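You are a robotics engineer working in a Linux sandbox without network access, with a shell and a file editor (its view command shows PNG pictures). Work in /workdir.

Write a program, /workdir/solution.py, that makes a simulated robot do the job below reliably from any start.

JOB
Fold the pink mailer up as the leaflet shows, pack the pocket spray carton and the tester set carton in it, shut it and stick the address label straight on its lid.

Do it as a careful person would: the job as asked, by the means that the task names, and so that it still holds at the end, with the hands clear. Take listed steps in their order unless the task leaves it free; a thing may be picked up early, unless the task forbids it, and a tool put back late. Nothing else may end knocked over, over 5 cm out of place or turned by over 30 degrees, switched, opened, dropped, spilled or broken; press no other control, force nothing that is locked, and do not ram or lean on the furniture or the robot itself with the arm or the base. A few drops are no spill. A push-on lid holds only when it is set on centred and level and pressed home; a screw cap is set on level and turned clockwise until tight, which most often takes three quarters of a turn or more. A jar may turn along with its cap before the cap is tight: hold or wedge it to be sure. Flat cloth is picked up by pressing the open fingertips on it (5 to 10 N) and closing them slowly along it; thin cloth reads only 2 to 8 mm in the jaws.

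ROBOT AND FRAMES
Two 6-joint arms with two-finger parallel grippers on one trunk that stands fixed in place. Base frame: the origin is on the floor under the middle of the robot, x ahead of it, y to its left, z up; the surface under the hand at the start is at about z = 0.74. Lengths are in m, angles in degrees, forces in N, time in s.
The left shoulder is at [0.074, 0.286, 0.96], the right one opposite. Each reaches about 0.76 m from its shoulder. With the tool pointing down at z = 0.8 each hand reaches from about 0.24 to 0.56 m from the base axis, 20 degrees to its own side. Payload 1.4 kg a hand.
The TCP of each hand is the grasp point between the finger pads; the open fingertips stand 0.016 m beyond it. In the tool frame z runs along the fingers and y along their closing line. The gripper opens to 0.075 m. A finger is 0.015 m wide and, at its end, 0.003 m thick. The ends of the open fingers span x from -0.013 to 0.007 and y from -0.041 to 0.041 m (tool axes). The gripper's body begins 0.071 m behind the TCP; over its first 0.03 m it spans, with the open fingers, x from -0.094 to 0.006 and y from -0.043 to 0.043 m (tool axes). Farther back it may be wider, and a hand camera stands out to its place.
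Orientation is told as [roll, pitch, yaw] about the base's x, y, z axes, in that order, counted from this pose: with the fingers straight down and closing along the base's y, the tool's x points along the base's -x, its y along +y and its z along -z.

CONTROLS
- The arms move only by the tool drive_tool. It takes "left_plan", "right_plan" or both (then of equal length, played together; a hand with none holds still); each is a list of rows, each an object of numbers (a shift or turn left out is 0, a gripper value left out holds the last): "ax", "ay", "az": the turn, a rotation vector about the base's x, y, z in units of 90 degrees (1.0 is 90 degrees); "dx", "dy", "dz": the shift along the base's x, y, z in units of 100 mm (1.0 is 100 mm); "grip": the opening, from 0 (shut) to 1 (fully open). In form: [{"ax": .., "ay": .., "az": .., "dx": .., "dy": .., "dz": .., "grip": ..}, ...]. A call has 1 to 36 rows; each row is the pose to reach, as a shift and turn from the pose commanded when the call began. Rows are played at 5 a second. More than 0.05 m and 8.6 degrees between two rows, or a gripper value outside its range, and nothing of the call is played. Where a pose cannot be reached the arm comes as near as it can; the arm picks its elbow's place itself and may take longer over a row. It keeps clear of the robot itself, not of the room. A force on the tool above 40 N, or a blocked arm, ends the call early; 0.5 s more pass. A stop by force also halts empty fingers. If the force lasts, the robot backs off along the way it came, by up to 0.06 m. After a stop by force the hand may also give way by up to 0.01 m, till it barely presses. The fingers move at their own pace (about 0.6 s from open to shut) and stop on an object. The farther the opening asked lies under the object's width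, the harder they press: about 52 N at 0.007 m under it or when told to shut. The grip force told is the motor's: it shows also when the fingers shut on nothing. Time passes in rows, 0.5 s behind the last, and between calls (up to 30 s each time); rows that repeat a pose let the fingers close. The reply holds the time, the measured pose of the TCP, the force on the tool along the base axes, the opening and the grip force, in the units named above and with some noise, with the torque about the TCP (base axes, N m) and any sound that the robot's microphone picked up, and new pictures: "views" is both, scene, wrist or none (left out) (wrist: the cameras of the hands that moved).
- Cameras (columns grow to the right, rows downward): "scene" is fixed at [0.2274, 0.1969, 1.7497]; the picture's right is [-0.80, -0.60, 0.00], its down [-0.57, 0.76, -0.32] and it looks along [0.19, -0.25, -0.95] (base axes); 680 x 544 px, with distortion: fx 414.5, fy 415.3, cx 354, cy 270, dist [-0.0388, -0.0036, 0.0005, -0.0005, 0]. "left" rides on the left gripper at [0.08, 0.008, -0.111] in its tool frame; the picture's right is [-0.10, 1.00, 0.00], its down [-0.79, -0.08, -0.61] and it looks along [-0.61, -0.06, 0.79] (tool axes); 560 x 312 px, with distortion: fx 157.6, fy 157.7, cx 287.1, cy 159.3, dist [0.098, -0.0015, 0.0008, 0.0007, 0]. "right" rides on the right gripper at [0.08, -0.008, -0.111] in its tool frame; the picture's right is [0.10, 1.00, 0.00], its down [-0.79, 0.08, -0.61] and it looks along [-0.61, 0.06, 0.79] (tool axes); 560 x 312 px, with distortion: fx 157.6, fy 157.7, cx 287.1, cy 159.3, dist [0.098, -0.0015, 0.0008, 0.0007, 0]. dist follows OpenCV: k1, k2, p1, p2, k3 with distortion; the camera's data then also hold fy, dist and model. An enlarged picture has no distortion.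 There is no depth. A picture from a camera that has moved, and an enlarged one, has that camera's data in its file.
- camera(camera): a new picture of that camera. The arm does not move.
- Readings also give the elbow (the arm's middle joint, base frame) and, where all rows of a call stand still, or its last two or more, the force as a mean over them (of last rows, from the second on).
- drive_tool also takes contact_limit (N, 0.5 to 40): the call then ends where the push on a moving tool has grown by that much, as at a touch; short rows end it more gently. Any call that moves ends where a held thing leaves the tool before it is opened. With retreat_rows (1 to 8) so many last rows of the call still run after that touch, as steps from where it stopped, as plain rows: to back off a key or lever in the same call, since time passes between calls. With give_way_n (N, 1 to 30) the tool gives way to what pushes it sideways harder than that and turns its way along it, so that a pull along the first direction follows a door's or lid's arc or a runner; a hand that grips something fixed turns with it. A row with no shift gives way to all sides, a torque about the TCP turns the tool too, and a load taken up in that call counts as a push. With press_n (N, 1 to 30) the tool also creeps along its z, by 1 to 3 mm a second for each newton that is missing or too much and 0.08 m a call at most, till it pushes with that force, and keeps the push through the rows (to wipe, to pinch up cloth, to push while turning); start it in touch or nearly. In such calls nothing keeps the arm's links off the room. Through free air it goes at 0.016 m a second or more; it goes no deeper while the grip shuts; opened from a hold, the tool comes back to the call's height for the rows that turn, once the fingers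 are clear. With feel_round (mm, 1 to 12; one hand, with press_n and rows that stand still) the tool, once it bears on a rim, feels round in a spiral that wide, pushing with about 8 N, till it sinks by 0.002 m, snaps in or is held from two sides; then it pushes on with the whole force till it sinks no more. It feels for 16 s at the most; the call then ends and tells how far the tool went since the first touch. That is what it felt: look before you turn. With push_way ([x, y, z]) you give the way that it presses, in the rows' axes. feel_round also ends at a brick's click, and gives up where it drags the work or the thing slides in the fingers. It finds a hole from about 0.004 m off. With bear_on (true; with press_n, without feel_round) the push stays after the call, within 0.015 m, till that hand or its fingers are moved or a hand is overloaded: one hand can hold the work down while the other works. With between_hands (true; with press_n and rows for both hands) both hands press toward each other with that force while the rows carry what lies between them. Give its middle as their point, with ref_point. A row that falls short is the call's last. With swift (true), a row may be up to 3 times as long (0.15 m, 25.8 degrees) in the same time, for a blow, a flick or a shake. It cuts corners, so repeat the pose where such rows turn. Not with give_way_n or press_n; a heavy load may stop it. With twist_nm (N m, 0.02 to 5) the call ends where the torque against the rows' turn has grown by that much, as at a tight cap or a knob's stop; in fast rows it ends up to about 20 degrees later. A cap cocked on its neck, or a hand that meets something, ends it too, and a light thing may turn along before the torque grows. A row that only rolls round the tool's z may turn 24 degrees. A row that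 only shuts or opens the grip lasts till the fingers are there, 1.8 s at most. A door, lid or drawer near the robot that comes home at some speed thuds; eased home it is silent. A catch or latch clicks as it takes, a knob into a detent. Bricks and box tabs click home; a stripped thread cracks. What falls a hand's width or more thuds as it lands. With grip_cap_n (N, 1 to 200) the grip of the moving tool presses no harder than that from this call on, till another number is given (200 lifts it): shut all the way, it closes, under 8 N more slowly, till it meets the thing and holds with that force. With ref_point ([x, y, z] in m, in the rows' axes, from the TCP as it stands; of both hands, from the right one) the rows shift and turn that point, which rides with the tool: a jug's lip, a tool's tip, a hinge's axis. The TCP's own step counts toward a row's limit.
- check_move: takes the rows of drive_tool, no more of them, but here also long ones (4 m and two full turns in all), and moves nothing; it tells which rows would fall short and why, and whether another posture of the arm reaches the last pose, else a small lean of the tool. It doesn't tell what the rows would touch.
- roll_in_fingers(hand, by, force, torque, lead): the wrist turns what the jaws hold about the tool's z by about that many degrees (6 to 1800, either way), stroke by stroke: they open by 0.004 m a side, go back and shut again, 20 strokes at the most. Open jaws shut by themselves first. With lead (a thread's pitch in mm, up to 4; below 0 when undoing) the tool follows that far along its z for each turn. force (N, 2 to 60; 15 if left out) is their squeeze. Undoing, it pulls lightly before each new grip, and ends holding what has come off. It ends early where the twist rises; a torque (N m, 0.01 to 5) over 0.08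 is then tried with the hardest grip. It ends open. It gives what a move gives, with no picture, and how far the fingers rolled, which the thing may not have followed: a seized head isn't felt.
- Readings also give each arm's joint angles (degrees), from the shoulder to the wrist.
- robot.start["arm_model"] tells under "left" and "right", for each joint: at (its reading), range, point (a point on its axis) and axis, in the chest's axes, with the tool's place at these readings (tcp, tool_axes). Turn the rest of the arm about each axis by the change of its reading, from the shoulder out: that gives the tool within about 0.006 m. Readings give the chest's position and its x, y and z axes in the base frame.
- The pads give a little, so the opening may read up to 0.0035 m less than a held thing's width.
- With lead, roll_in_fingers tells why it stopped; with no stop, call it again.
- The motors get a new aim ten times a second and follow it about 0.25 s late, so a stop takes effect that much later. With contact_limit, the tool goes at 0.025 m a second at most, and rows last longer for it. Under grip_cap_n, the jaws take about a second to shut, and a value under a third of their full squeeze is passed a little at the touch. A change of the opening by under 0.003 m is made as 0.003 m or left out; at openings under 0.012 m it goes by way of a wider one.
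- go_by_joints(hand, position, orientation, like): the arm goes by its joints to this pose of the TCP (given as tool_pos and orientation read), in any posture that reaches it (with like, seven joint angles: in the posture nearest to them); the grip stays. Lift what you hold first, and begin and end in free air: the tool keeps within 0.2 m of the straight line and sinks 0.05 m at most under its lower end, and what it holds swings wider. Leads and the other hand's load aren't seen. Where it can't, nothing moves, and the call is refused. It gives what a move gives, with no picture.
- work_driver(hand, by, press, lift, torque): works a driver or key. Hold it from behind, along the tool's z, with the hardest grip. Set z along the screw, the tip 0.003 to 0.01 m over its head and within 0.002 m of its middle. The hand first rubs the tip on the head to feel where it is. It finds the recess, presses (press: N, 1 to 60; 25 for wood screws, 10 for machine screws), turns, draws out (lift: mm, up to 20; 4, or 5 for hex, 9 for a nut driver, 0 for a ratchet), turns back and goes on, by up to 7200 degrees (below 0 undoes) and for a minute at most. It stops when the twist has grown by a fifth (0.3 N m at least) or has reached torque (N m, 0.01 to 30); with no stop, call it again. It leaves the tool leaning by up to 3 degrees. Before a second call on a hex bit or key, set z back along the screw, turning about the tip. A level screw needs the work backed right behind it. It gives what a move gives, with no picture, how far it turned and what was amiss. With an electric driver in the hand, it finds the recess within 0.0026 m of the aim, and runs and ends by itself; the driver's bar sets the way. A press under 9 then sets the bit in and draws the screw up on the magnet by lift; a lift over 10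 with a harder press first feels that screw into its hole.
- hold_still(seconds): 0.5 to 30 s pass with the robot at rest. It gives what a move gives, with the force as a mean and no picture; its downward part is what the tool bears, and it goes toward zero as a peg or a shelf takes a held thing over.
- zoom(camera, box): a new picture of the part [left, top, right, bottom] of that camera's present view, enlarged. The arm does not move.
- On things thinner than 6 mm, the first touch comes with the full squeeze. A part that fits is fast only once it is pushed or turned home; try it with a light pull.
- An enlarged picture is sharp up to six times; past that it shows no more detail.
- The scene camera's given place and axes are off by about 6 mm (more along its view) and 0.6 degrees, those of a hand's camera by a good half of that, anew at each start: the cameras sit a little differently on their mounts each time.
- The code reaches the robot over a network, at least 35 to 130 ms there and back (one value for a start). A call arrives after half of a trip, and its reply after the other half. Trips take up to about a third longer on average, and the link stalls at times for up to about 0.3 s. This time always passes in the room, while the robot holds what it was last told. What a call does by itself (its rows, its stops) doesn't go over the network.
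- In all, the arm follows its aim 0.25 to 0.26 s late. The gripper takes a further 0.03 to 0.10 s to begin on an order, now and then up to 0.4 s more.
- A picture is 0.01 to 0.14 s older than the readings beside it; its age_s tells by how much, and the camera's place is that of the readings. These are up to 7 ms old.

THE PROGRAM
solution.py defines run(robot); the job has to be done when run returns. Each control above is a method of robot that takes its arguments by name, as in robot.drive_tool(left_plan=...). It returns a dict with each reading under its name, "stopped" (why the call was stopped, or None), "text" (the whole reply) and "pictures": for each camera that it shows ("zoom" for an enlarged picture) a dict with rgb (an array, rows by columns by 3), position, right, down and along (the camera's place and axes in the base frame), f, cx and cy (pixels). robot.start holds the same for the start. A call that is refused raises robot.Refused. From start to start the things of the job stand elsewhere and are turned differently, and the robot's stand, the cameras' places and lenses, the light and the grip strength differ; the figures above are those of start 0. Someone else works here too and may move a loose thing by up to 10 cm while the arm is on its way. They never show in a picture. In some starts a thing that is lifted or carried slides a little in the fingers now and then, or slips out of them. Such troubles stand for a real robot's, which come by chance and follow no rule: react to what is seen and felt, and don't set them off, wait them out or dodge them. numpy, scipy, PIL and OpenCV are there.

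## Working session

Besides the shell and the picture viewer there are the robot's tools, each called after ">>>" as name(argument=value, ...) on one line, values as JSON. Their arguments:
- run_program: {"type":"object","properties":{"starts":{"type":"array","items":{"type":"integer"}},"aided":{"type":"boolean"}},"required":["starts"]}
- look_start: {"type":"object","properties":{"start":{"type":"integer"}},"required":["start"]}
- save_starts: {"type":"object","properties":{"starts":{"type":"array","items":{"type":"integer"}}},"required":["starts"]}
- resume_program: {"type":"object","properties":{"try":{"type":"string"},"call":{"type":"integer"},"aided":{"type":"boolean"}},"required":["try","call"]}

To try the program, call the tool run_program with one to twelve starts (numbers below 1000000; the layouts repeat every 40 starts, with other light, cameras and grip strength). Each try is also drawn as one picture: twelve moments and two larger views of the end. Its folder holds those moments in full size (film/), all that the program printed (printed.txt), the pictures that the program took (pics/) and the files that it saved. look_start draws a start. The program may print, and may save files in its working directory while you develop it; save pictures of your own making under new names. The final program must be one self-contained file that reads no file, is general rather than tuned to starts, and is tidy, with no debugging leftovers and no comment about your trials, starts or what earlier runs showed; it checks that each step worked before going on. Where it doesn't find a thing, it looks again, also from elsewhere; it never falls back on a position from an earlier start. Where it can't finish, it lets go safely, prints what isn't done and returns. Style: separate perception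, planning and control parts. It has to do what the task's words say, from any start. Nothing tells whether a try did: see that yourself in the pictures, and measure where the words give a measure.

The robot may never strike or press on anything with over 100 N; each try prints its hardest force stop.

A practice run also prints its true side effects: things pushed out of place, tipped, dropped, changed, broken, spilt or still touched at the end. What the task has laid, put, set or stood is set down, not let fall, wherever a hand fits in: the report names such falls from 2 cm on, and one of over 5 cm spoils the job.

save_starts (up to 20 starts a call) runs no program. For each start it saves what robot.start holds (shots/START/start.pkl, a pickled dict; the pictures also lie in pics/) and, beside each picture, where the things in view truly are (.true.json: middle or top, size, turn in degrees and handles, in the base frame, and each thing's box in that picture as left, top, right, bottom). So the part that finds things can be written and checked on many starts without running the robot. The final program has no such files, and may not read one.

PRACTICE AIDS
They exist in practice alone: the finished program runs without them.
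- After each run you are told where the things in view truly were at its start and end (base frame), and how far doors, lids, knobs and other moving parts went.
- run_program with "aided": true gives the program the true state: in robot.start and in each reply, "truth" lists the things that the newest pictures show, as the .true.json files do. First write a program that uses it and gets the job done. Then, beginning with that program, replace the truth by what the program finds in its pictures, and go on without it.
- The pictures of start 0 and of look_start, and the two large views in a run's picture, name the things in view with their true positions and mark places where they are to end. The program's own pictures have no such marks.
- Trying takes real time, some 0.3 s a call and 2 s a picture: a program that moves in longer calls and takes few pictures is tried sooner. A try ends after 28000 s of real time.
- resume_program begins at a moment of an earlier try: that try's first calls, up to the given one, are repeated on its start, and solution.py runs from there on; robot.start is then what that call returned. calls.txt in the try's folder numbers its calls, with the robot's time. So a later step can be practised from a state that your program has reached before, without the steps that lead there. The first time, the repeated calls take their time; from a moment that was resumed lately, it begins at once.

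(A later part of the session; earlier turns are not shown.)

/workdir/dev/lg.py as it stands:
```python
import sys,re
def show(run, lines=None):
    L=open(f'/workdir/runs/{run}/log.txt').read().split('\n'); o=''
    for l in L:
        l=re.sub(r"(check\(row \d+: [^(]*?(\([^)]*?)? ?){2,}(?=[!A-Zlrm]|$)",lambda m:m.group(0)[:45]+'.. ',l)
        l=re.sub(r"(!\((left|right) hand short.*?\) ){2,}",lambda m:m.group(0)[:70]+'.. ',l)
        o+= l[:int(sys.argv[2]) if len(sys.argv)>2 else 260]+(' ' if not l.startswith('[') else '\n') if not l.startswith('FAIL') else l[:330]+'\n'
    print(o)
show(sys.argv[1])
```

>>> run_program(starts=[120,121,122,123,124,125,126,127,134,138], aided=true)

```text
start 120: the program ran to its end; ended at 1178 s after 570 calls; force stops 0; side effects: none; picture: runs/203_start120/film.png
truly, at the start (base frame, m): pink mailer middle [0.38, -0.168, 0.741], turned 91.0 degrees; pocket spray carton middle [0.27, 0.19, 0.749], turned -132.0 degrees; pink mailer inside top [0.376, -0.168, 0.742], turned 91.0 degrees; tester set carton middle [0.451, 0.222, 0.748], turned 76.0 degrees; address label middle [0.459, -0.388, 0.815], turned -117.0 degrees; pink mailer left back ear middle [0.302, -0.275, 0.741], turned to 0.0 degrees (shut 90.0, open 0.0); pink mailer left lid wing middle [0.221, -0.268, 0.741], turned to 0.0 degrees (shut 90.0, open 0.0); pink mailer back wall middle [0.299, -0.169, 0.741], turned to -0.0 degrees (shut 90.0, open 0.0); pink mailer left outer wall middle [0.381, -0.284, 0.741], turned to -0.0 degrees (shut 90.0, open 0.0); pink mailer left wall top middle [0.382, -0.316, 0.741], turned to -0.0 degrees (shut 90.0, open 0.0); pink mailer lid middle [0.22, -0.17, 0.741], turned to -0.0 degrees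 (shut 90.0, open 0.0); pink mailer left inner wall middle [0.382, -0.348, 0.741], turned to -0.0 degrees (shut 90.0, open 0.0); pink mailer right back ear middle [0.3, -0.062, 0.741], turned to 0.0 degrees (shut 90.0, open 0.0); pink mailer right inner wall middle [0.378, 0.012, 0.741], turned to -0.0 degrees (shut 90.0, open 0.0); pink mailer left front ear middle [0.46, -0.273, 0.741], turned to -0.0 degrees (shut 90.0, open 0.0); pink mailer right lid wing middle [0.218, -0.071, 0.741], turned to 0.0 degrees (shut 90.0, open 0.0)
truly, at the end (base frame, m): pink mailer middle [0.387, -0.005, 0.741], turned -95.0 degrees; address label middle [0.385, -0.027, 0.799], turned -95.0 degrees; label feeder middle [0.497, -0.407, 0.777], turned -117.0 degrees; pink mailer left wall top middle [0.394, 0.079, 0.8], turned to 82.7 degrees (shut 90.0, open 0.0)
truly, parts that move: pink mailer left back ear turns from 90 (shut) to 0 (open) degrees: 0 at the start, -4.7 to 140.9 on the way, 89.5 at the end; pink mailer left lid wing turns from 90 (shut) to 0 (open) degrees: 0 at the start, 0 to 168.7 on the way, 100.1 at the end; pink mailer back wall turns from 90 (shut) to 0 (open) degrees: -0 at the start, -0 to 138.3 on the way, 91 at the end; pink mailer left outer wall turns from 90 (shut) to 0 (open) degrees: -0 at the start, -0 to 90 on the way, 89.6 at the end; pink mailer left wall top turns from 90 (shut) to 0 (open) degrees: -0 at the start, -0 to 90.7 on the way, 82.7 at the end; pink mailer lid turns from 90 (shut) to 0 (open) degrees: -0 at the start, -14.7 to 91.5 on the way, 91.5 at the end; pink mailer left inner wall turns from 90 (shut) to 0 (open) degrees: -0 at the start, -0 to 113.1 on the way, 96.5 at the end; pink mailer right back ear turns from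 90 (shut) to 0 (open) degrees: 0 at the start, -4.7 to 141.4 on the way, 89.4 at the end
END t=1177 i+85 i-96 t+94 t-83 sp(-10,15,-177)z11 te(-5,10,3)z29 la(22,-0,-0)z59

start 121: the program ran to its end; ended at 1123 s after 546 calls; force stops 0; side effects: none; picture: runs/203_start121/film.png
truly, at the start (base frame, m): pink mailer middle [0.49, -0.077, 0.741], turned -66.0 degrees; pocket spray carton middle [0.435, 0.255, 0.749], turned 137.0 degrees; pink mailer inside top [0.493, -0.076, 0.742], turned -66.0 degrees; tester set carton middle [0.613, 0.194, 0.748], turned -76.0 degrees; address label middle [0.49, -0.405, 0.815], turned -56.0 degrees; pink mailer front wall middle [0.417, -0.11, 0.741], turned to 0.0 degrees (shut 90.0, open 0.0); pink mailer left front ear middle [0.374, -0.013, 0.741], turned to -0.0 degrees (shut 90.0, open 0.0); pink mailer right front ear middle [0.462, -0.207, 0.741], turned to -0.0 degrees (shut 90.0, open 0.0); pink mailer left outer wall middle [0.442, 0.029, 0.741], turned to -0.0 degrees (shut 90.0, open 0.0); pink mailer left wall top middle [0.429, 0.058, 0.741], turned to -0.0 degrees (shut 90.0, open 0.0); pink mailer right outer wall middle [0.538, -0.183, 0.741], turned to -0.0 degrees (shut 90.0, open 0.0); pink mailer left inner wall middle [0.416, 0.087, 0.741], turned to -0.0 degrees (shut 90.0, open 0.0); pink mailer right wall top middle [0.551, -0.213, 0.741], turned to -0.0 degrees (shut 90.0, open 0.0); pink mailer back wall middle [0.563, -0.044, 0.741], turned to -0.0 degrees (shut 90.0, open 0.0); pink mailer right inner wall middle [0.564, -0.241, 0.741], turned to -0.0 degrees (shut 90.0, open 0.0); pink mailer left back ear middle [0.518, 0.052, 0.741], turned to 0.0 degrees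 (shut 90.0, open 0.0)
truly, at the end (base frame, m): pink mailer middle [0.392, -0.083, 0.741], turned -89.0 degrees; pink mailer inside top [0.396, -0.083, 0.742], turned -89.0 degrees; address label middle [0.395, -0.102, 0.799], turned -90.0 degrees; label feeder middle [0.526, -0.381, 0.777], turned -56.0 degrees; pink mailer right wall top middle [0.393, -0.167, 0.8], turned to 93.2 degrees (shut 90.0, open 0.0); pink mailer right front ear middle [0.364, -0.167, 0.769], turned to 89.4 degrees (shut 90.0, open 0.0); pink mailer right outer wall middle [0.393, -0.17, 0.771], turned to 89.5 degrees (shut 90.0, open 0.0); pink mailer right inner wall middle [0.393, -0.164, 0.771], turned to 86.0 degrees (shut 90.0, open 0.0); pink mailer right lid wing middle [0.394, -0.155, 0.777], turned to 102.1 degrees (shut 90.0, open 0.0); pink mailer lid middle [0.392, -0.083, 0.798], turned to 91.5 degrees (shut 90.0, open 0.0); pink mailer front wall middle [0.341, -0.083, 0.77], turned to 89.4 degrees (shut 90.0, open 0.0); pink mailer tuck flap middle [0.343, -0.083, 0.769], turned to 88.1 degrees (shut 90.0, open 0.0)
truly, parts that move: pink mailer front wall turns from 90 (shut) to 0 (open) degrees: 0 at the start, 0 to 143.1 on the way, 89.4 at the end; pink mailer left front ear turns from 90 (shut) to 0 (open) degrees: -0 at the start, -14.3 to 136.4 on the way, 89.4 at the end; pink mailer right front ear turns from 90 (shut) to 0 (open) degrees: -0 at the start, -14.3 to 136.4 on the way, 89.4 at the end; pink mailer left outer wall turns from 90 (shut) to 0 (open) degrees: -0 at the start, -0.6 to 90.2 on the way, 89.5 at the end; pink mailer left wall top turns from 90 (shut) to 0 (open) degrees: -0 at the start, -0.1 to 92.7 on the way, 92.4 at the end; pink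 mailer right outer wall turns from 90 (shut) to 0 (open) degrees: -0 at the start, -0 to 89.9 on the way, 89.5 at the end; pink mailer left inner wall turns from 90 (shut) to 0 (open) degrees: -0 at the start, -0.1 to 110.1 on the way, 86.9 at the end; pink mailer right wall top turns from 90 (shut) to 0 (open) degrees: -0 at the start, -0 to 94.6 on the way, 93.2 at the end
END t=1123  sp(-3,17,-2)z11 te(-5,7,0)z29 la(19,3,-1)z59

start 122: the program ran to its end; ended at 1324 s after 690 calls; force stops 0; side effects: none; picture: runs/203_start122/film.png
truly, at the start (base frame, m): pink mailer middle [0.455, -0.029, 0.741], turned -131.0 degrees; pocket spray carton middle [0.349, 0.158, 0.749], turned 20.0 degrees; pink mailer inside top [0.458, -0.031, 0.742], turned -131.0 degrees; tester set carton middle [0.463, 0.245, 0.748], turned -15.0 degrees; address label middle [0.382, -0.293, 0.815], turned -103.0 degrees; pink mailer right front ear middle [0.325, -0.058, 0.741], turned to -0.0 degrees (shut 90.0, open 0.0); pink mailer right wall top middle [0.358, -0.141, 0.741], turned to -0.0 degrees (shut 90.0, open 0.0); pink mailer right inner wall middle [0.337, -0.165, 0.741], turned to -0.0 degrees (shut 90.0, open 0.0); pink mailer right outer wall middle [0.378, -0.117, 0.741], turned to -0.0 degrees (shut 90.0, open 0.0); pink mailer front wall middle [0.394, 0.024, 0.741], turned to 0.0 degrees (shut 90.0, open 0.0); pink mailer right back ear middle [0.445, -0.161, 0.741], turned to 0.0 degrees (shut 90.0, open 0.0); pink mailer left front ear middle [0.464, 0.104, 0.741], turned to -0.0 degrees (shut 90.0, open 0.0); label feeder middle [0.424, -0.303, 0.777], turned -103.0 degrees; pink mailer back wall middle [0.516, -0.081, 0.741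], turned to -0.0 degrees (shut 90.0, open 0.0); pink mailer right lid wing middle [0.512, -0.208, 0.741], turned to 0.0 degrees (shut 90.0, open 0.0); pink mailer left outer wall middle [0.531, 0.06, 0.741], turned to -0.0 degrees (shut 90.0, open 0.0)
truly, at the end (base frame, m): pink mailer middle [0.385, 0.009, 0.741], turned -90.0 degrees; address label middle [0.391, -0.013, 0.799], turned -90.0 degrees; label feeder middle [0.424, -0.303, 0.777], turned -103.0 degrees; pink mailer left wall top middle [0.385, 0.094, 0.8], turned to 84.6 degrees (shut 90.0, open 0.0)
truly, parts that move: pink mailer right front ear turns from 90 (shut) to 0 (open) degrees: -0 at the start, -24.2 to 137.3 on the way, 89.4 at the end; pink mailer right wall top turns from 90 (shut) to 0 (open) degrees: -0 at the start, -0 to 95.6 on the way, 95.4 at the end; pink mailer right inner wall turns from 90 (shut) to 0 (open) degrees: -0 at the start, -0 to 109.6 on the way, 83.8 at the end; pink mailer right outer wall turns from 90 (shut) to 0 (open) degrees: -0 at the start, -0.1 to 90.4 on the way, 89.6 at the end; pink mailer front wall turns from 90 (shut) to 0 (open) degrees: 0 at the start, 0 to 146.4 on the way, 89.3 at the end; pink mailer right back ear turns from 90 (shut) to 0 (open) degrees: 0 at the start, -5.3 to 149.9 on the way, 89.4 at the end; pink mailer left front ear turns from 90 (shut) to 0 (open) degrees: -0 at the start, -24.2 to 136.7 on the way, 89.4 at the end; pink mailer back wall turns from 90 (shut) to 0 (open) degrees: -0 at the start, -0.2 to 138.6 on the way, 91 at the end
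FAIL put_aside tester: the tester carton slipped from the fingers te<-2,1,-1> !!STOP@68(stopped in row 4 (left hand): the held thing left the tool; the comman) 
FAIL pack tester: the tester carton slipped from the fingers l<-4,-2,0> te<-1,1,0> te<-2,2,-1> !!STOP@490(stopped in row 6 (left hand): the held thing left the tool; the comman) MOVED l<-1,15,11> MOVED l<1,1,0> L=6 w-=2
END t=1324 i+84 i-95 t+95 t-85 sp(-3,15,-1)z11 te(2,4,-1)z29 la(22,6,0)z59

start 123: the program ran to its end; ended at 1181 s after 562 calls; force stops 0; side effects: none; picture: runs/203_start123/film.png
truly, at the start (base frame, m): pink mailer middle [0.496, -0.137, 0.741], turned -1.0 degrees; pocket spray carton middle [0.385, 0.206, 0.749], turned 97.0 degrees; pink mailer inside top [0.496, -0.133, 0.742], turned -1.0 degrees; tester set carton middle [0.631, 0.233, 0.748], turned -146.0 degrees; address label middle [0.431, -0.392, 0.815], turned -121.0 degrees; pink mailer left front ear middle [0.388, -0.214, 0.741], turned to -0.0 degrees (shut 90.0, open 0.0); pink mailer left wall top middle [0.347, -0.135, 0.741], turned to -0.0 degrees (shut 90.0, open 0.0); pink mailer left outer wall middle [0.379, -0.135, 0.741], turned to -0.0 degrees (shut 90.0, open 0.0); pink mailer left inner wall middle [0.316, -0.134, 0.741], turned to -0.0 degrees (shut 90.0, open 0.0); pink mailer left lid wing middle [0.4, 0.025, 0.741], turned to 0.0 degrees (shut 90.0, open 0.0); pink mailer left back ear middle [0.39, -0.057, 0.741], turned to 0.0 degrees (shut 90.0, open 0.0); pink mailer front wall middle [0.494, -0.217, 0.741], turned to 0.0 degrees (shut 90.0, open 0.0); pink mailer back wall middle [0.497, -0.057, 0.741], turned to -0.0 degrees (shut 90.0, open 0.0); label feeder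 middle [0.468, -0.414, 0.777], turned -121.0 degrees; pink mailer lid middle [0.498, 0.022, 0.741], turned to -0.0 degrees (shut 90.0, open 0.0); pink mailer tuck flap middle [0.499, 0.098, 0.741], turned to -0.0 degrees (shut 90.0, open 0.0)
truly, at the end (base frame, m): pink mailer middle [0.395, 0.015, 0.741], turned -94.0 degrees; address label middle [0.396, -0.002, 0.799], turned -95.0 degrees; label feeder middle [0.468, -0.414, 0.777], turned -121.0 degrees
truly, parts that move: pink mailer left front ear turns from 90 (shut) to 0 (open) degrees: -0 at the start, -16.4 to 135.4 on the way, 89.4 at the end; pink mailer left wall top turns from 90 (shut) to 0 (open) degrees: -0 at the start, -0.1 to 98.4 on the way, 85.2 at the end; pink mailer left outer wall turns from 90 (shut) to 0 (open) degrees: -0 at the start, -0.4 to 90.4 on the way, 89.5 at the end; pink mailer left inner wall turns from 90 (shut) to 0 (open) degrees: -0 at the start, -0 to 108.3 on the way, 94.1 at the end; pink mailer left lid wing turns from 90 (shut) to 0 (open) degrees: 0 at the start, 0 to 171.7 on the way, 101.9 at the end; pink mailer left back ear turns from 90 (shut) to 0 (open) degrees: 0 at the start, -3.7 to 141.2 on the way, 89.5 at the end; pink mailer front wall turns from 90 (shut) to 0 (open) degrees: 0 at the start, 0 to 143.7 on the way, 89.3 at the end; pink mailer back wall turns from 90 (shut) to 0 (open) degrees: -0 at the start, -0.2 to 137.7 on the way, 91.1 at the end
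END t=1180 i-94 t-85 sp(-2,16,-176)z11 te(-3,14,-176)z29 la(17,2,-1)z59

start 124: the program ran to its end; ended at 1101 s after 595 calls; force stops 0; side effects: none; picture: runs/203_start124/film.png
truly, at the start (base frame, m): pink mailer middle [0.289, 0.006, 0.741], turned -83.0 degrees; pocket spray carton middle [0.242, 0.289, 0.749], turned -132.0 degrees; pink mailer inside top [0.293, 0.006, 0.742], turned -83.0 degrees; tester set carton middle [0.52, 0.275, 0.748], turned 1.0 degrees; address label middle [0.23, -0.312, 0.815], turned -67.0 degrees; pink mailer left inner wall middle [0.266, 0.184, 0.741], turned to 0.0 degrees (shut 90.0, open 0.0); pink mailer left wall top middle [0.27, 0.153, 0.741], turned to -0.0 degrees (shut 90.0, open 0.0); pink mailer left back ear middle [0.354, 0.121, 0.741], turned to 0.0 degrees (shut 90.0, open 0.0); pink mailer left outer wall middle [0.274, 0.121, 0.741], turned to -0.0 degrees (shut 90.0, open 0.0); pink mailer left lid wing middle [0.436, 0.124, 0.741], turned to 0.0 degrees (shut 90.0, open 0.0); pink mailer right front ear middle [0.224, -0.11, 0.741], turned to -0.0 degrees (shut 90.0, open 0.0); pink mailer right outer wall middle [0.303, -0.11, 0.741], turned to -0.0 degrees (shut 90.0, open 0.0); pink mailer left front ear middle [0.197, 0.102, 0.741], turned to -0.0 degrees (shut 90.0, open 0.0); pink mailer right wall top middle [0.307, -0.142, 0.741], turned to -0.0 degrees (shut 90.0, open 0.0); pink mailer front wall middle [0.209, -0.004, 0.741], turned to 0.0 degrees (shut 90.0, open 0.0); pink mailer right inner wall middle [0.311, -0.173, 0.741], turned to -0.0 degrees (shut 90.0, open 0.0)
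truly, at the end (base frame, m): pink mailer middle [0.356, -0.001, 0.741], turned -83.0 degrees; address label middle [0.23, -0.312, 0.815], turned -67.0 degrees; label feeder middle [0.27, -0.295, 0.777], turned -67.0 degrees; pink mailer right wall top middle [0.366, -0.085, 0.8], turned to 94.1 degrees (shut 90.0, open 0.0); pink mailer right front ear middle [0.338, -0.089, 0.769], turned to 89.4 degrees (shut 90.0, open 0.0); pink mailer right outer wall middle [0.367, -0.088, 0.771], turned to 89.6 degrees (shut 90.0, open 0.0); pink mailer left wall top middle [0.345, 0.082, 0.8], turned to 83.6 degrees (shut 90.0, open 0.0)
truly, parts that move: pink mailer left inner wall turns from 90 (shut) to 0 (open) degrees: 0 at the start, 0 to 109 on the way, 95.6 at the end; pink mailer left wall top turns from 90 (shut) to 0 (open) degrees: -0 at the start, -0 to 99.9 on the way, 83.6 at the end; pink mailer left back ear turns from 90 (shut) to 0 (open) degrees: 0 at the start, -7.7 to 142.5 on the way, 89.5 at the end; pink mailer left outer wall turns from 90 (shut) to 0 (open) degrees: -0 at the start, -0 to 90.4 on the way, 89.6 at the end; pink mailer left lid wing turns from 90 (shut) to 0 (open) degrees: 0 at the start, 0 to 172 on the way, 102.1 at the end; pink mailer right front ear turns from 90 (shut) to 0 (open) degrees: -0 at the start, -18.3 to 142.9 on the way, 89.4 at the end; pink mailer right outer wall turns from 90 (shut) to 0 (open) degrees: -0 at the start, -0.2 to 90.4 on the way, 89.6 at the end; pink mailer left front ear turns from 90 (shut) to 0 (open) degrees: -0 at the start, -18.3 to 142.5 on the way, 89.4 at the end
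FAIL take_label: a hand was stopped on its way r<3,-6,1 w-90/102> la<1,-7,1> MOVED la<1,-7,1> !(right hand short: row 5 (row 5: BOdy; s) 
FAIL take_label: a hand was stopped on its way CLEAR@526(a hand was stopped on its way) r<3,-6,1 w-90/102> la<1,-7,1> MOVED la<1,-7,1> !(right hand short: row 5 (row 5: BOdy; s) 
FAIL take_label: a hand was stopped on its way CLEAR@556(a hand was stopped on its way) r<3,-7,1 w-90/102> la<2,-8,1> MOVED la<1,-7,1> !(right hand short: row 5 (row 5: BOdy; s) 
GAVE UP in step 23: a hand was stopped on its way
END t=1100 i+85 i-96 t+94 t-84 sp(-1,13,-179)z11 te(-1,7,1)z29 la(293,-163,16)z75

start 125: the program ran to its end; ended at 1121 s after 552 calls; force stops 0; side effects: none; picture: runs/203_start125/film.png
truly, at the start (base frame, m): pink mailer middle [0.341, 0.105, 0.741], turned 132.0 degrees; pocket spray carton middle [0.327, 0.306, 0.749], turned 28.0 degrees; pink mailer inside top [0.338, 0.103, 0.742], turned 132.0 degrees; tester set carton middle [0.528, 0.297, 0.748], turned -125.0 degrees; address label middle [0.356, -0.237, 0.815], turned -92.0 degrees; pink mailer left lid wing middle [0.287, -0.075, 0.741], turned to 0.0 degrees (shut 90.0, open 0.0); pink mailer lid middle [0.221, -0.001, 0.741], turned to -0.0 degrees (shut 90.0, open 0.0); pink mailer left back ear middle [0.353, -0.027, 0.741], turned to 0.0 degrees (shut 90.0, open 0.0); pink mailer back wall middle [0.28, 0.052, 0.741], turned to -0.0 degrees (shut 90.0, open 0.0); pink mailer tuck flap middle [0.165, -0.052, 0.741], turned to -0.0 degrees (shut 90.0, open 0.0); pink mailer right front ear middle [0.329, 0.237, 0.741], turned to -0.0 degrees (shut 90.0, open 0.0); pink mailer left outer wall middle [0.418, 0.018, 0.741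], turned to -0.0 degrees (shut 90.0, open 0.0); pink mailer right lid wing middle [0.155, 0.072, 0.741], turned to 0.0 degrees (shut 90.0, open 0.0); pink mailer right wall top middle [0.242, 0.216, 0.741], turned to -0.0 degrees (shut 90.0, open 0.0); pink mailer left wall top middle [0.44, -0.006, 0.741], turned to -0.0 degrees (shut 90.0, open 0.0); pink mailer right inner wall middle [0.221, 0.239, 0.741], turned to -0.0 degrees (shut 90.0, open 0.0)
truly, at the end (base frame, m): pink mailer middle [0.404, 0.012, 0.741], turned -92.0 degrees; address label middle [0.407, -0.009, 0.799], turned -92.0 degrees; label feeder middle [0.399, -0.238, 0.777], turned -92.0 degrees; pink mailer left wall top middle [0.407, 0.097, 0.8], turned to 83.0 degrees (shut 90.0, open 0.0); pink mailer left front ear middle [0.378, 0.098, 0.769], turned to 89.4 degrees (shut 90.0, open 0.0); pink mailer left outer wall middle [0.408, 0.1, 0.771], turned to 89.6 degrees (shut 90.0, open 0.0)
truly, parts that move: pink mailer left lid wing turns from 90 (shut) to 0 (open) degrees: 0 at the start, 0 to 170.4 on the way, 100.7 at the end; pink mailer lid turns from 90 (shut) to 0 (open) degrees: -0 at the start, -13.4 to 91.5 on the way, 91.5 at the end; pink mailer left back ear turns from 90 (shut) to 0 (open) degrees: 0 at the start, -3.5 to 149.3 on the way, 89.5 at the end; pink mailer back wall turns from 90 (shut) to 0 (open) degrees: -0 at the start, -0.2 to 137.6 on the way, 91 at the end; pink mailer tuck flap turns from 90 (shut) to 0 (open) degrees: -0 at the start, -2.8 to 114.9 on the way, 88.1 at the end; pink mailer right front ear turns from 90 (shut) to 0 (open) degrees: -0 at the start, -27.2 to 142.3 on the way, 89.4 at the end; pink mailer left outer wall turns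 from 90 (shut) to 0 (open) degrees: -0 at the start, -0.1 to 90.3 on the way, 89.6 at the end; pink mailer right lid wing turns from 90 (shut) to 0 (open) degrees: 0 at the start, -2 to 172 on the way, 102 at the end
END t=1120 i+84 i-96 t+95 t-83 sp(-3,8,178)z11 te(-4,7,179)z29 la(21,4,0)z59

start 126: the program ran to its end; ended at 1141 s after 562 calls; force stops 0; side effects: none; picture: runs/203_start126/film.png
truly, at the start (base frame, m): pink mailer middle [0.34, 0.003, 0.741], turned -76.0 degrees; pocket spray carton middle [0.274, 0.252, 0.749], turned 51.0 degrees; pink mailer inside top [0.344, 0.004, 0.743], turned -76.0 degrees; tester set carton middle [0.448, 0.224, 0.748], turned 4.0 degrees; address label middle [0.449, -0.347, 0.815], turned -73.0 degrees; pink mailer right front ear middle [0.289, -0.12, 0.741], turned to 0.0 degrees (shut 90.0, open 0.0); pink mailer right outer wall middle [0.368, -0.111, 0.741], turned to 0.0 degrees (shut 90.0, open 0.0); pink mailer right wall top middle [0.376, -0.142, 0.741], turned to -0.0 degrees (shut 90.0, open 0.0); pink mailer front wall middle [0.263, -0.017, 0.741], turned to 0.0 degrees (shut 90.0, open 0.0); pink mailer right inner wall middle [0.383, -0.172, 0.741], turned to -0.0 degrees (shut 90.0, open 0.0); pink mailer right back ear middle [0.442, -0.082, 0.741], turned to 0.0 degrees (shut 90.0, open 0.0); pink mailer left wall top middle [0.305, 0.147, 0.741], turned to 0.0 degrees (shut 90.0, open 0.0); pink mailer left inner wall middle [0.297, 0.177, 0.741], turned to 0.0 degrees (shut 90.0, open 0.0); pink mailer left outer wall middle [0.312, 0.116, 0.741], turned to -0.0 degrees (shut 90.0, open 0.0); pink mailer back wall middle [0.419, 0.022, 0.741], turned to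 -0.0 degrees (shut 90.0, open 0.0); pink mailer left front ear middle [0.238, 0.087, 0.741], turned to -0.0 degrees (shut 90.0, open 0.0)
truly, at the end (base frame, m): pink mailer middle [0.371, -0.043, 0.741], turned -95.0 degrees; address label middle [0.371, -0.065, 0.799], turned -95.0 degrees; label feeder middle [0.49, -0.335, 0.777], turned -73.0 degrees; pink mailer right wall top middle [0.364, -0.128, 0.8], turned to 94.9 degrees (shut 90.0, open 0.0); pink mailer right front ear middle [0.335, -0.125, 0.769], turned to 89.4 degrees (shut 90.0, open 0.0); pink mailer right outer wall middle [0.363, -0.13, 0.771], turned to 89.6 degrees (shut 90.0, open 0.0); pink mailer right inner wall middle [0.364, -0.124, 0.771], turned to 84.4 degrees (shut 90.0, open 0.0); pink mailer right lid wing middle [0.365, -0.116, 0.776], turned to 101.6 degrees (shut 90.0, open 0.0)
truly, parts that move: pink mailer right front ear turns from 90 (shut) to 0 (open) degrees: 0 at the start, -19.4 to 141.1 on the way, 89.4 at the end; pink mailer right outer wall turns from 90 (shut) to 0 (open) degrees: 0 at the start, 0 to 90.4 on the way, 89.6 at the end; pink mailer right wall top turns from 90 (shut) to 0 (open) degrees: -0 at the start, -0 to 97.9 on the way, 94.9 at the end; pink mailer front wall turns from 90 (shut) to 0 (open) degrees: 0 at the start, 0 to 144.6 on the way, 89.4 at the end; pink mailer right inner wall turns from 90 (shut) to 0 (open) degrees: -0 at the start, -0 to 109.5 on the way, 84.4 at the end; pink mailer right back ear turns from 90 (shut) to 0 (open) degrees: 0 at the start, -4.3 to 148.9 on the way, 89.5 at the end; pink mailer left wall top turns from 90 (shut) to 0 (open) degrees: 0 at the start, 0 to 100 on the way, 84 at the end; pink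 mailer left inner wall turns from 90 (shut) to 0 (open) degrees: 0 at the start, 0 to 111 on the way, 95.3 at the end
END t=1141 i+84 i-95 t+95 t-84 sp(-2,16,-177)z11 te(-3,7,4)z29 la(22,2,0)z59

start 127: the program ran to its end; ended at 1150 s after 561 calls; force stops 0; side effects: none; picture: runs/203_start127/film.png
truly, at the start (base frame, m): pink mailer middle [0.374, 0.027, 0.741], turned -110.0 degrees; pocket spray carton middle [0.369, 0.295, 0.749], turned -34.0 degrees; pink mailer inside top [0.378, 0.025, 0.742], turned -110.0 degrees; tester set carton middle [0.517, 0.297, 0.748], turned -145.0 degrees; address label middle [0.433, -0.366, 0.815], turned -95.0 degrees; pink mailer right outer wall middle [0.335, -0.083, 0.741], turned to -0.0 degrees (shut 90.0, open 0.0); pink mailer right wall top middle [0.324, -0.114, 0.741], turned to -0.0 degrees (shut 90.0, open 0.0); pink mailer left front ear middle [0.335, 0.153, 0.741], turned to -0.0 degrees (shut 90.0, open 0.0); pink mailer right inner wall middle [0.314, -0.143, 0.741], turned to -0.0 degrees (shut 90.0, open 0.0); pink mailer right front ear middle [0.264, -0.047, 0.741], turned to -0.0 degrees (shut 90.0, open 0.0); pink mailer left wall top middle [0.424, 0.167, 0.741], turned to -0.0 degrees (shut 90.0, open 0.0); pink mailer left outer wall middle [0.413, 0.136, 0.741], turned to -0.0 degrees (shut 90.0, open 0.0); pink mailer left inner wall middle [0.434, 0.196, 0.741], turned to -0.0 degrees (shut 90.0, open 0.0); pink mailer right back ear middle [0.413, -0.1, 0.741], turned to 0.0 degrees (shut 90.0, open 0.0); pink mailer front wall middle [0.298, 0.053, 0.741], turned to 0.0 degrees (shut 90.0, open 0.0); pink mailer left back ear middle [0.484, 0.101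, 0.741], turned to 0.0 degrees (shut 90.0, open 0.0)
truly, at the end (base frame, m): pink mailer middle [0.4, -0.002, 0.741], turned -94.0 degrees; address label middle [0.403, -0.024, 0.799], turned -94.0 degrees; label feeder middle [0.476, -0.369, 0.777], turned -95.0 degrees; pink mailer left wall top middle [0.406, 0.082, 0.8], turned to 93.8 degrees (shut 90.0, open 0.0); pink mailer right wall top middle [0.395, -0.086, 0.8], turned to 93.7 degrees (shut 90.0, open 0.0)
truly, parts that move: pink mailer right outer wall turns from 90 (shut) to 0 (open) degrees: -0 at the start, -0 to 89.9 on the way, 89.5 at the end; pink mailer right wall top turns from 90 (shut) to 0 (open) degrees: -0 at the start, -0 to 94 on the way, 93.7 at the end; pink mailer left front ear turns from 90 (shut) to 0 (open) degrees: -0 at the start, -19.4 to 141 on the way, 89.4 at the end; pink mailer right inner wall turns from 90 (shut) to 0 (open) degrees: -0 at the start, -0.1 to 110.6 on the way, 85.6 at the end; pink mailer right front ear turns from 90 (shut) to 0 (open) degrees: -0 at the start, -19.4 to 147.2 on the way, 89.4 at the end; pink mailer left wall top turns from 90 (shut) to 0 (open) degrees: -0 at the start, -0 to 94.6 on the way, 93.8 at the end; pink mailer left outer wall turns from 90 (shut) to 0 (open) degrees: -0 at the start, -0 to 89.9 on the way, 89.5 at the end; pink mailer left inner wall turns from 90 (shut) to 0 (open) degrees: -0 at the start, -0 to 109 on the way, 85.5 at the end
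END t=1149 i+86 i-86 sp(-3,20,3)z11 te(-7,13,-176)z29 la(22,4,0)z59

start 134: the program ran to its end; ended at 1238 s after 584 calls; force stops 0; side effects: none; picture: runs/203_start134/film.png
truly, at the start (base frame, m): pink mailer middle [0.334, 0.058, 0.741], turned -158.0 degrees; pocket spray carton middle [0.261, 0.303, 0.749], turned -180.0 degrees; pink mailer inside top [0.336, 0.055, 0.742], turned -158.0 degrees; tester set carton middle [0.401, 0.308, 0.748], turned 153.0 degrees; address label middle [0.448, -0.277, 0.815], turned -82.0 degrees; pink mailer front wall middle [0.304, 0.133, 0.741], turned to 0.0 degrees (shut 90.0, open 0.0); pink mailer left front ear middle [0.404, 0.171, 0.741], turned to -0.0 degrees (shut 90.0, open 0.0); pink mailer left outer wall middle [0.442, 0.102, 0.741], turned to -0.0 degrees (shut 90.0, open 0.0); pink mailer right back ear middle [0.265, -0.054, 0.741], turned to 0.0 degrees (shut 90.0, open 0.0); pink mailer right front ear middle [0.206, 0.092, 0.741], turned to -0.0 degrees (shut 90.0, open 0.0); pink mailer left wall top middle [0.472, 0.114, 0.741], turned to -0.0 degrees (shut 90.0, open 0.0); pink mailer right outer wall middle [0.226, 0.015, 0.741], turned to -0.0 degrees (shut 90.0, open 0.0); pink mailer right lid wing middle [0.302, -0.127, 0.741], turned to 0.0 degrees (shut 90.0, open 0.0); pink mailer right wall top middle [0.196, 0.003, 0.741], turned to -0.0 degrees (shut 90.0, open 0.0); pink mailer right inner wall middle [0.167, -0.008, 0.741], turned to -0.0 degrees (shut 90.0, open 0.0); pink mailer left inner wall middle [0.501, 0.125, 0.741], turned to -0.0 degrees (shut 90.0, open 0.0)
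truly, at the end (base frame, m): pink mailer middle [0.395, -0.009, 0.741], turned -97.0 degrees; address label middle [0.393, -0.031, 0.799], turned -97.0 degrees; label feeder middle [0.491, -0.271, 0.777], turned -82.0 degrees; pink mailer left wall top middle [0.405, 0.075, 0.8], turned to 83.5 degrees (shut 90.0, open 0.0)
truly, parts that move: pink mailer front wall turns from 90 (shut) to 0 (open) degrees: 0 at the start, 0 to 144.5 on the way, 89.3 at the end; pink mailer left front ear turns from 90 (shut) to 0 (open) degrees: -0 at the start, -18.9 to 141.3 on the way, 89.4 at the end; pink mailer left outer wall turns from 90 (shut) to 0 (open) degrees: -0 at the start, -0 to 90 on the way, 89.6 at the end; pink mailer right back ear turns from 90 (shut) to 0 (open) degrees: 0 at the start, -8.5 to 147.4 on the way, 89.4 at the end; pink mailer right front ear turns from 90 (shut) to 0 (open) degrees: -0 at the start, -18.9 to 141 on the way, 89.4 at the end; pink mailer left wall top turns from 90 (shut) to 0 (open) degrees: -0 at the start, -0 to 98.1 on the way, 83.5 at the end; pink mailer right outer wall turns from 90 (shut) to 0 (open) degrees: -0 at the start, -0 to 90.4 on the way, 89.6 at the end; pink mailer right lid wing turns from 90 (shut) to 0 (open) degrees: 0 at the start, 0 to 171.9 on the way, 102 at the end
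END t=1237 i+85 i-96 t+94 t-84 sp(-1,19,-177)z11 te(-1,11,-177)z29 la(22,1,0)z59

start 138: the program ran to its end; ended at 1222 s after 618 calls; force stops 0; side effects: none; picture: runs/203_start138/film.png
truly, at the start (base frame, m): pink mailer middle [0.431, 0.049, 0.741], turned -116.0 degrees; pocket spray carton middle [0.38, 0.272, 0.749], turned -138.0 degrees; pink mailer inside top [0.434, 0.047, 0.742], turned -116.0 degrees; tester set carton middle [0.62, 0.221, 0.748], turned 113.0 degrees; address label middle [0.298, -0.241, 0.815], turned -87.0 degrees; pink mailer right front ear middle [0.313, -0.012, 0.741], turned to -0.0 degrees (shut 90.0, open 0.0); pink mailer right inner wall middle [0.351, -0.113, 0.741], turned to -0.0 degrees (shut 90.0, open 0.0); pink mailer right wall top middle [0.365, -0.085, 0.741], turned to -0.0 degrees (shut 90.0, open 0.0); pink mailer right outer wall middle [0.379, -0.056, 0.741], turned to -0.0 degrees (shut 90.0, open 0.0); label feeder middle [0.341, -0.239, 0.777], turned -87.0 degrees; pink mailer front wall middle [0.359, 0.084, 0.741], turned to 0.0 degrees (shut 90.0, open 0.0); pink mailer right back ear middle [0.454, -0.082, 0.741], turned to 0.0 degrees (shut 90.0, open 0.0); pink mailer left front ear middle [0.407, 0.179, 0.741], turned to -0.0 degrees (shut 90.0, open 0.0); pink mailer back wall middle [0.503, 0.013, 0.741], turned to -0.0 degrees (shut 90.0, open 0.0); pink mailer left outer wall middle [0.482, 0.153, 0.741], turned to -0.0 degrees (shut 90.0, open 0.0); pink mailer right lid wing middle [0.531, -0.111, 0.741], turned to 0.0 degrees (shut 90.0, open 0.0)
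truly, at the end (base frame, m): pink mailer middle [0.403, 0.019, 0.741], turned -89.0 degrees; address label middle [0.408, -0.003, 0.799], turned -88.0 degrees; label feeder middle [0.341, -0.239, 0.777], turned -87.0 degrees; pink mailer left wall top middle [0.401, 0.103, 0.8], turned to 83.7 degrees (shut 90.0, open 0.0); pink mailer right wall top middle [0.404, -0.066, 0.8], turned to 95.0 degrees (shut 90.0, open 0.0); pink mailer left front ear middle [0.372, 0.102, 0.769], turned to 89.4 degrees (shut 90.0, open 0.0)
truly, parts that move: pink mailer right front ear turns from 90 (shut) to 0 (open) degrees: -0 at the start, -18.3 to 144.8 on the way, 89.4 at the end; pink mailer right inner wall turns from 90 (shut) to 0 (open) degrees: -0 at the start, -0 to 112.3 on the way, 84.3 at the end; pink mailer right wall top turns from 90 (shut) to 0 (open) degrees: -0 at the start, -0.5 to 95.6 on the way, 95 at the end; pink mailer right outer wall turns from 90 (shut) to 0 (open) degrees: -0 at the start, -0.1 to 90.4 on the way, 89.6 at the end; pink mailer front wall turns from 90 (shut) to 0 (open) degrees: 0 at the start, 0 to 144.3 on the way, 89.4 at the end; pink mailer right back ear turns from 90 (shut) to 0 (open) degrees: 0 at the start, -7 to 146.8 on the way, 89.5 at the end; pink mailer left front ear turns from 90 (shut) to 0 (open) degrees: -0 at the start, -18.3 to 143.4 on the way, 89.4 at the end; pink mailer back wall turns from 90 (shut) to 0 (open) degrees: -0 at the start, -0.2 to 139.5 on the way, 91 at the end
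END t=1222 i+84 i-96 t+95 t-84 sp(0,12,-179)z11 te(1,7,-179)z29 la(22,5,1)z59
```

```bash
cd /workdir && python dev/lg.py 203_start124 260 | tail -9; grep -n "^class LabelGrip" -B22 -A75 src/f_moves.py | cut -d- -f2- ; sed -n '/^def plan_label/,$p' src/f_places.py | head -70
```

```text
bring r tuck(360,-15,-82) r<4,-3,0> MOVED r<4,-3,-0> B=90 T=-3 [s18 417]
fold_wing l l<-2,-3,0> m<-1,-3,1 w-115/102> w-=102 [s19 432]
fold_wing r l<-1,-3,0 w-117/102> MOVED l<-2,-2,0 w-119/102> r<3,-6,-0 w-113/102> m<3,-4,-0 w+90/97> T=-0 w+=97 [s20 466]
fold_tuck l m<-2,-2,1 T49/49> i+=88 L=-1 t+=92 T=49 [s21 479]
shut_lid l l<-0,-4,1> m<-1,-3,1 L90/92 w-90/102> i+=85 L=92 t+=94 T=88 [s22 502]
FAIL take_label: a hand was stopped on its way r<3,-6,1 w-90/102> la<1,-7,1> MOVED la<1,-7,1> !(right hand short: row 5 (row 5: BOdy; s) 
FAIL take_label: a hand was stopped on its way CLEAR@526(a hand was stopped on its way) r<3,-6,1 w-90/102> la<1,-7,1> MOVED la<1,-7,1> !(right hand short: row 5 (row 5: BOdy; s) 
FAIL take_label: a hand was stopped on its way CLEAR@556(a hand was stopped on its way) r<3,-7,1 w-90/102> la<2,-8,1> MOVED la<1,-7,1> !(right hand short: row 5 (row 5: BOdy; s) 
GAVE UP in step 23: a hand was stopped on its way END t=1100 i+85 i-96 t+94 t-84 sp(-1,13,-179)z11 te(-1,7,1)z29 la(293,-163,16)z75 {'name': 'address label', 'centre': [0.23, -0.312, 0.815], 'size': [0.06, 0.08, 0.0], 'yaw': -67.0, 'tilt': 0, 'foot_top_z': [0.815, 0.816]}  
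    options = []
    for spin in (0, 180):
        for tilt in (0, 12, 24, 36):
            held = tip_at(UP * (CARTONS[name][2] - GRIP_DEPTH), turn((0, 0, spin)) @ lean('left', 0, tilt))
            for end in (goal, goal @ flat_shift((0, 0, 180))):
                tools = np.array([start @ held, end @ held])
                clearances = room.clearances(tools)
                ease = min(joint_room(room.hand, np.vstack([tools, pose(UP * 50) @ tools])).min() - 4,
                           clearances[0].min(), clearances[:, -1].min() - 15)
                options.append((min(ease, 12) - abs(tilt - 12) / 12, held, end))
    return max(options, key=lambda option: option[0])


# ============================================================== planning: the label

BITE = 16.0
HOVER = 16.0
LABEL_SPOT = pose((20, 2, WALL + CARD))
FAR_EDGE = vec(0, LABEL[1] / 2, 0)
LABEL_HOVERING = pose(UP * HOVER) @ LABEL_SPOT @ about(FAR_EDGE, (-52, 0, 0))


370:class LabelGrip:
    """A pinch on the label's free end by fingers that come `askew`; ways are in the label's axes."""

    LAYING_SLOPE = 48

    def __init__(self, slope, askew, flip):
        self.slope, self.askew, self.flip = slope, askew, flip
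        z = vec(sind(askew), cosd(askew), 0)
        x = np.cross(UP, z) * flip
        self.axes = np.stack([x, np.cross(z, x), z], 1)

    def at(self, v, w, slope, gap=0.0, **more):
        """The stop with the lower fingertip at this place and the label's end bent up by `slope`."""
        return touch(vec(0, v, w), turn((-slope, 0, 0)) @ self.axes, gap, -self.flip * gap / 2,
                     **{'speed': 30, **more})

    def take_way(self):
        """Come up under the free end and shut the jaws while it bends up; then peel it off."""
        slope = self.slope
        end, wide = 14 * cosd(slope) - LABEL[1] / 2, min(32 / cosd(slope), FULL_GAP)
        clear = self.at(end - 15, -wide * cosd(slope) / 2, slope, wide)

        def closing(v, gap, **more):
            return self.at(end + v, 10 - gap * cosd(slope), slope, gap, **more)

        return [clear.moved(UP * 45), clear, clear.moved((0, 18, 0)), closing(5, 26), closing(9, 12, speed=15),
                closing(14, 0, speed=10, rest=0.8), *(self.at(v, w, slope) for v, w in ((-15, 25), (-8, 50), (0, 85)))]

    def label_balls(self):
        """Balls in tool axes that fill the label in the jaws."""
        spots = [(u, v, 0) for u in (-20, 0, 20) for v in (0, 20, 40, 58)]
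        return np.c_[apply(inverse(self.at(0, 0, 0).tool), spots), [16] * len(spots)]

    def lay_way(self):
        """Set the far edge down and lower the rest about it; then peel the lower finger off the glue.

        Meanwhile the upper finger holds the label on the lid."""
        free = LABEL[1] - BITE
        end = LABEL[1] / 2 - free

        def hinged(angle, lift=0):
            return self.at(LABEL[1] / 2 - free * cosd(angle), free * sind(angle) + lift, self.LAYING_SLOPE)

        def holding(gap, force, w=0, **more):
            return touch(vec(0, end + 23, w), turn((-96, 0, 0)) @ self.axes, gap, self.flip * gap / 2,
                         push=UP * -force, **{'speed': 15, **more})

        return [hinged(50, 35), hinged(50, HOVER), hinged(50, 3).but(rest=0.4), *map(hinged, (40, 25, 10)),
                hinged(4).but(rest=0.6), self.at(end + 1, 4, self.LAYING_SLOPE, 24, speed=8, rest=0.4),
                self.at(end - 4, 5, 72, 26), holding(30, 0, 2),
                holding(30, 7, rest=0.4), holding(56, 7, speed=8, rest=0.6), holding(56, 0),
                holding(56, 0, 40, speed=60)]


def smooth_way():
    """Press the laid label down spot by spot, from its far end on."""
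    way = []
    for v in (32, 16, 0, -16, -32):
        above, down, pressed = press_on(vec(0, v, 1), stance('right', 0, 15), 7)
        way += [stop.but(gap=34) for stop in (above, down, pressed.but(rest=0.6), down, above.but(speed=60))]
    return way


def on_lid(label):
    """Whether a label at this pose in the mailer's axes lies straight and wholly on the lid."""
    corners = apply(label, SHAPES['label'].faces['top'].outline)
    return abs(wrap(yaw_of(label), 180)) < 6 and (abs(corners[:, :2]) < (WING_U, HALF_V + 3)).all()
def plan_label(table, label, bases):
    """The grip that best takes the label and lays it on the mailer at one of these poses.

    Gives the grips with their costs at each pose."""
    options = []
    for flip in (-1, 1):
        for askew in range(-60, 61, 15):
            def taking(slope):
                grip = LabelGrip(slope, askew, flip)
                tools = label @ np.array([stop.tool for stop in grip.take_way()])
                trunk = Room('right', hand_balls(40), []).clearances(tools).min()
                return (shortfall(joint_room('right', tools).min(), 10, 2.5) + shortfall(trunk, 15, 4)
                        + ((slope - 58) / 8) ** 2 + (askew / 25) ** 2), slope

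            cost, slope = min(map(taking, range(40, 76, 5)))
            options.append((cost, LabelGrip(slope, askew, flip)))
    rated = []
    for cost, grip in sorted(options, key=lambda option: option[0])[:8]:
        stage = Stage(LID_AWAY, SHUT, {'right': [stop.placed(LABEL_SPOT) for stop in grip.lay_way()]})
        rated.append((grip, cost + sum(stage.costs(bases, table, {'label': label}).values())))
    return rated


def plan_finish(table, label):
    """Which hand shuts the lid and how the label is gripped, so that one place suits both."""
    bases = candidate_places(LID_AWAY)
    shutting = {hand: lid_stage(hand).rating(bases, table, {'label': label}) + 2 * (hand == 'right')
                for hand in HANDS}
    options = [((shutting[hand] + costs).min(), hand, grip)
               for grip, costs in plan_label(table, label, bases) for hand in HANDS]
    return min(options, key=lambda option: option[0])[1:]


def plan_slide(stage, start, goal, table, places):
    """Poses on a way over the table from start to goal that keeps the stage clear of things."""
    swing = wrap(yaw_of(goal) - yaw_of(start))
    count = int(max(abs(swing) / 8, np.linalg.norm((goal - start)[:2, 3]) / 20)) + 7
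    parts = np.linspace(0, 1, count)
    yaws = yaw_of(start) + swing * np.interp(range(count), (2, count - 3), (0, 1))
    line = start[:2, 3] + parts[:, None] * (goal - start)[:2, 3]
    asides = level_grid((-135, -135), (136, 136), 15, 0).reshape(-1, 3)[:, :2]
    moves = (np.linalg.norm(asides[:, None] - asides, axis=2) / 16) ** 2
    total, came_from = np.where(asides.any(1), np.inf, 0), []
    for place, yaw in zip(line[1:], yaws[1:]):
        bases = np.repeat(flat_pose(*place, yaw)[None], len(asides), 0)
        bases[:, :2, 3] += asides
        came_from.append((total + moves).argmin(1))
        total = (total + moves).min(1) + sum(stage.costs(bases, table, places).values())
    chosen = [len(asides) // 2]
    for step in came_from[::-1]:
        chosen.insert(0, step[chosen[0]])
    way = line + asides[chosen]
    way[1:-1] = (way[:-2] + 2 * way[1:-1] + way[2:]) / 4
    return np.array([flat_pose(*place, yaw) for place, yaw in zip(way, yaws)])


def in_the_way(name, place, swept):
    return (thing_block(name, place).distance(swept[:, :3]) - swept[:, 3]).min() < 6


def plan_parking(room, name, table, places, swept):
    """A pose for a carton clear of what will be swept, from which it can be packed later."""
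    outline = np.vstack([face.edge for face in SHAPES[name].faces.values()])[::4]
    spots = np.array([flat_pose(x, y, yaw) for x in range(200, 640, 15) for y in range(-150, 450, 15)
                      for yaw in range(0, 180, 30)])
    spots = spots[table.inset(apply(spots, outline)).min(1) > 0]
    points = apply(spots, outline)
    spans, nearest = cKDTree(swept[:, :2]).query(points[..., :2], 3)
    clearance = (spans - swept[nearest, 3]).min((1, 2))
    clearance[cKDTree(swept[:, :2]).query(spots[:, :2, 3])[0] < 35] = -50
```

```bash
cd /workdir && sed -n '/^class Room/,/^def plan_travel/p' src/e_plan.py | head -60; grep -n "def trunk\|TRUNK\|def body\|STAND" src/*.py | head; cat runs/203_start124/checks.txt 2>/dev/null | tail -5 | cut -c1-400
```

```text
class Room:
    """What one arm must keep clear of: blocks, the other arm, the trunk and, if given, a table's edges."""

    def __init__(self, hand, on_hand, blocks, other=None, table=None):
        self.hand, self.blocks, self.other, self.table = hand, blocks, other, table
        self.on_hand = np.vstack([GUARD_BALL, on_hand])

    def clearances(self, tools):
        """For each pose of a stack, the distance to each thing; the trunk comes last."""
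        centres, radii = arm_balls(self.hand, tools, self.on_hand)
        found = [(block.distance(centres[:, 1:]) - radii[1:]).min(1) for block in self.blocks]
        if self.other:
            spans = np.linalg.norm(centres[:, :, None] - self.other[0][0], axis=-1)
            found.append((spans - radii[:, None] - self.other[1]).min((1, 2)))
        if self.table:
            found.append(self.table.inset(apply(tools, TIP)) / 2)
        found.append((TRUNK.distance(centres) - radii).min(1))
        return np.stack(found, 1)


def by_joints(hand, corners):
    """Tool poses close together on straight lines in joint space through the corners."""
    joints = [corners[0]]
    for start, end in zip(corners, corners[1:]):
        tips = apply(tool_pose(hand, [start, end]), TIP)
        count = int(max(abs(end - start).max() / 6.5, np.linalg.norm(tips[1] - tips[0]) / 32)) + 1
        joints += list(np.linspace(start, end, count + 1)[1:])
    return tool_pose(hand, joints)


def ways_out(hand, tool, height):
    """Joint-space corners of a few ways from a pose up to a height over the table."""
    tip, ways = apply(tool, TIP), []
    for aside in (vec(0, 0, 0), tool[:3, 2] * -60, vec(-70, 0, 0), vec(-20, SIDE[hand] * 100, 0)):
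        rise = max(0.0, TABLE + height - tip[2] - aside[2])
        shifts = [aside + UP * rise * part for part in np.linspace(0, 1, int(rise / 55) + 2)]
        joints = joints_for(hand, np.array([pose(shift) @ tool for shift in shifts]))
        corners = [joints_for(hand, tool), *within_range(joints, 5)]
        ways.append([corner for k, corner in enumerate(corners)
                     if k == 0 or abs(corner - corners[k - 1]).max() > 0.01])
    return ways


def plan_travel(room, start, goal):
src/e_plan.py:34:TRUNK = Trunk(pose((0, 0, 660)), (320, 1200, 390))
src/e_plan.py:68:        found.append((TRUNK.distance(centres) - radii).min(1))
src/f_places.py:62:                 'trunk': shortfall(self.clearance(TRUNK, bases, self.hands), 22, 3)
src/f_places.py:63:                 + shortfall(self.clearance(TRUNK, bases, self.card), -15, 12)}
```

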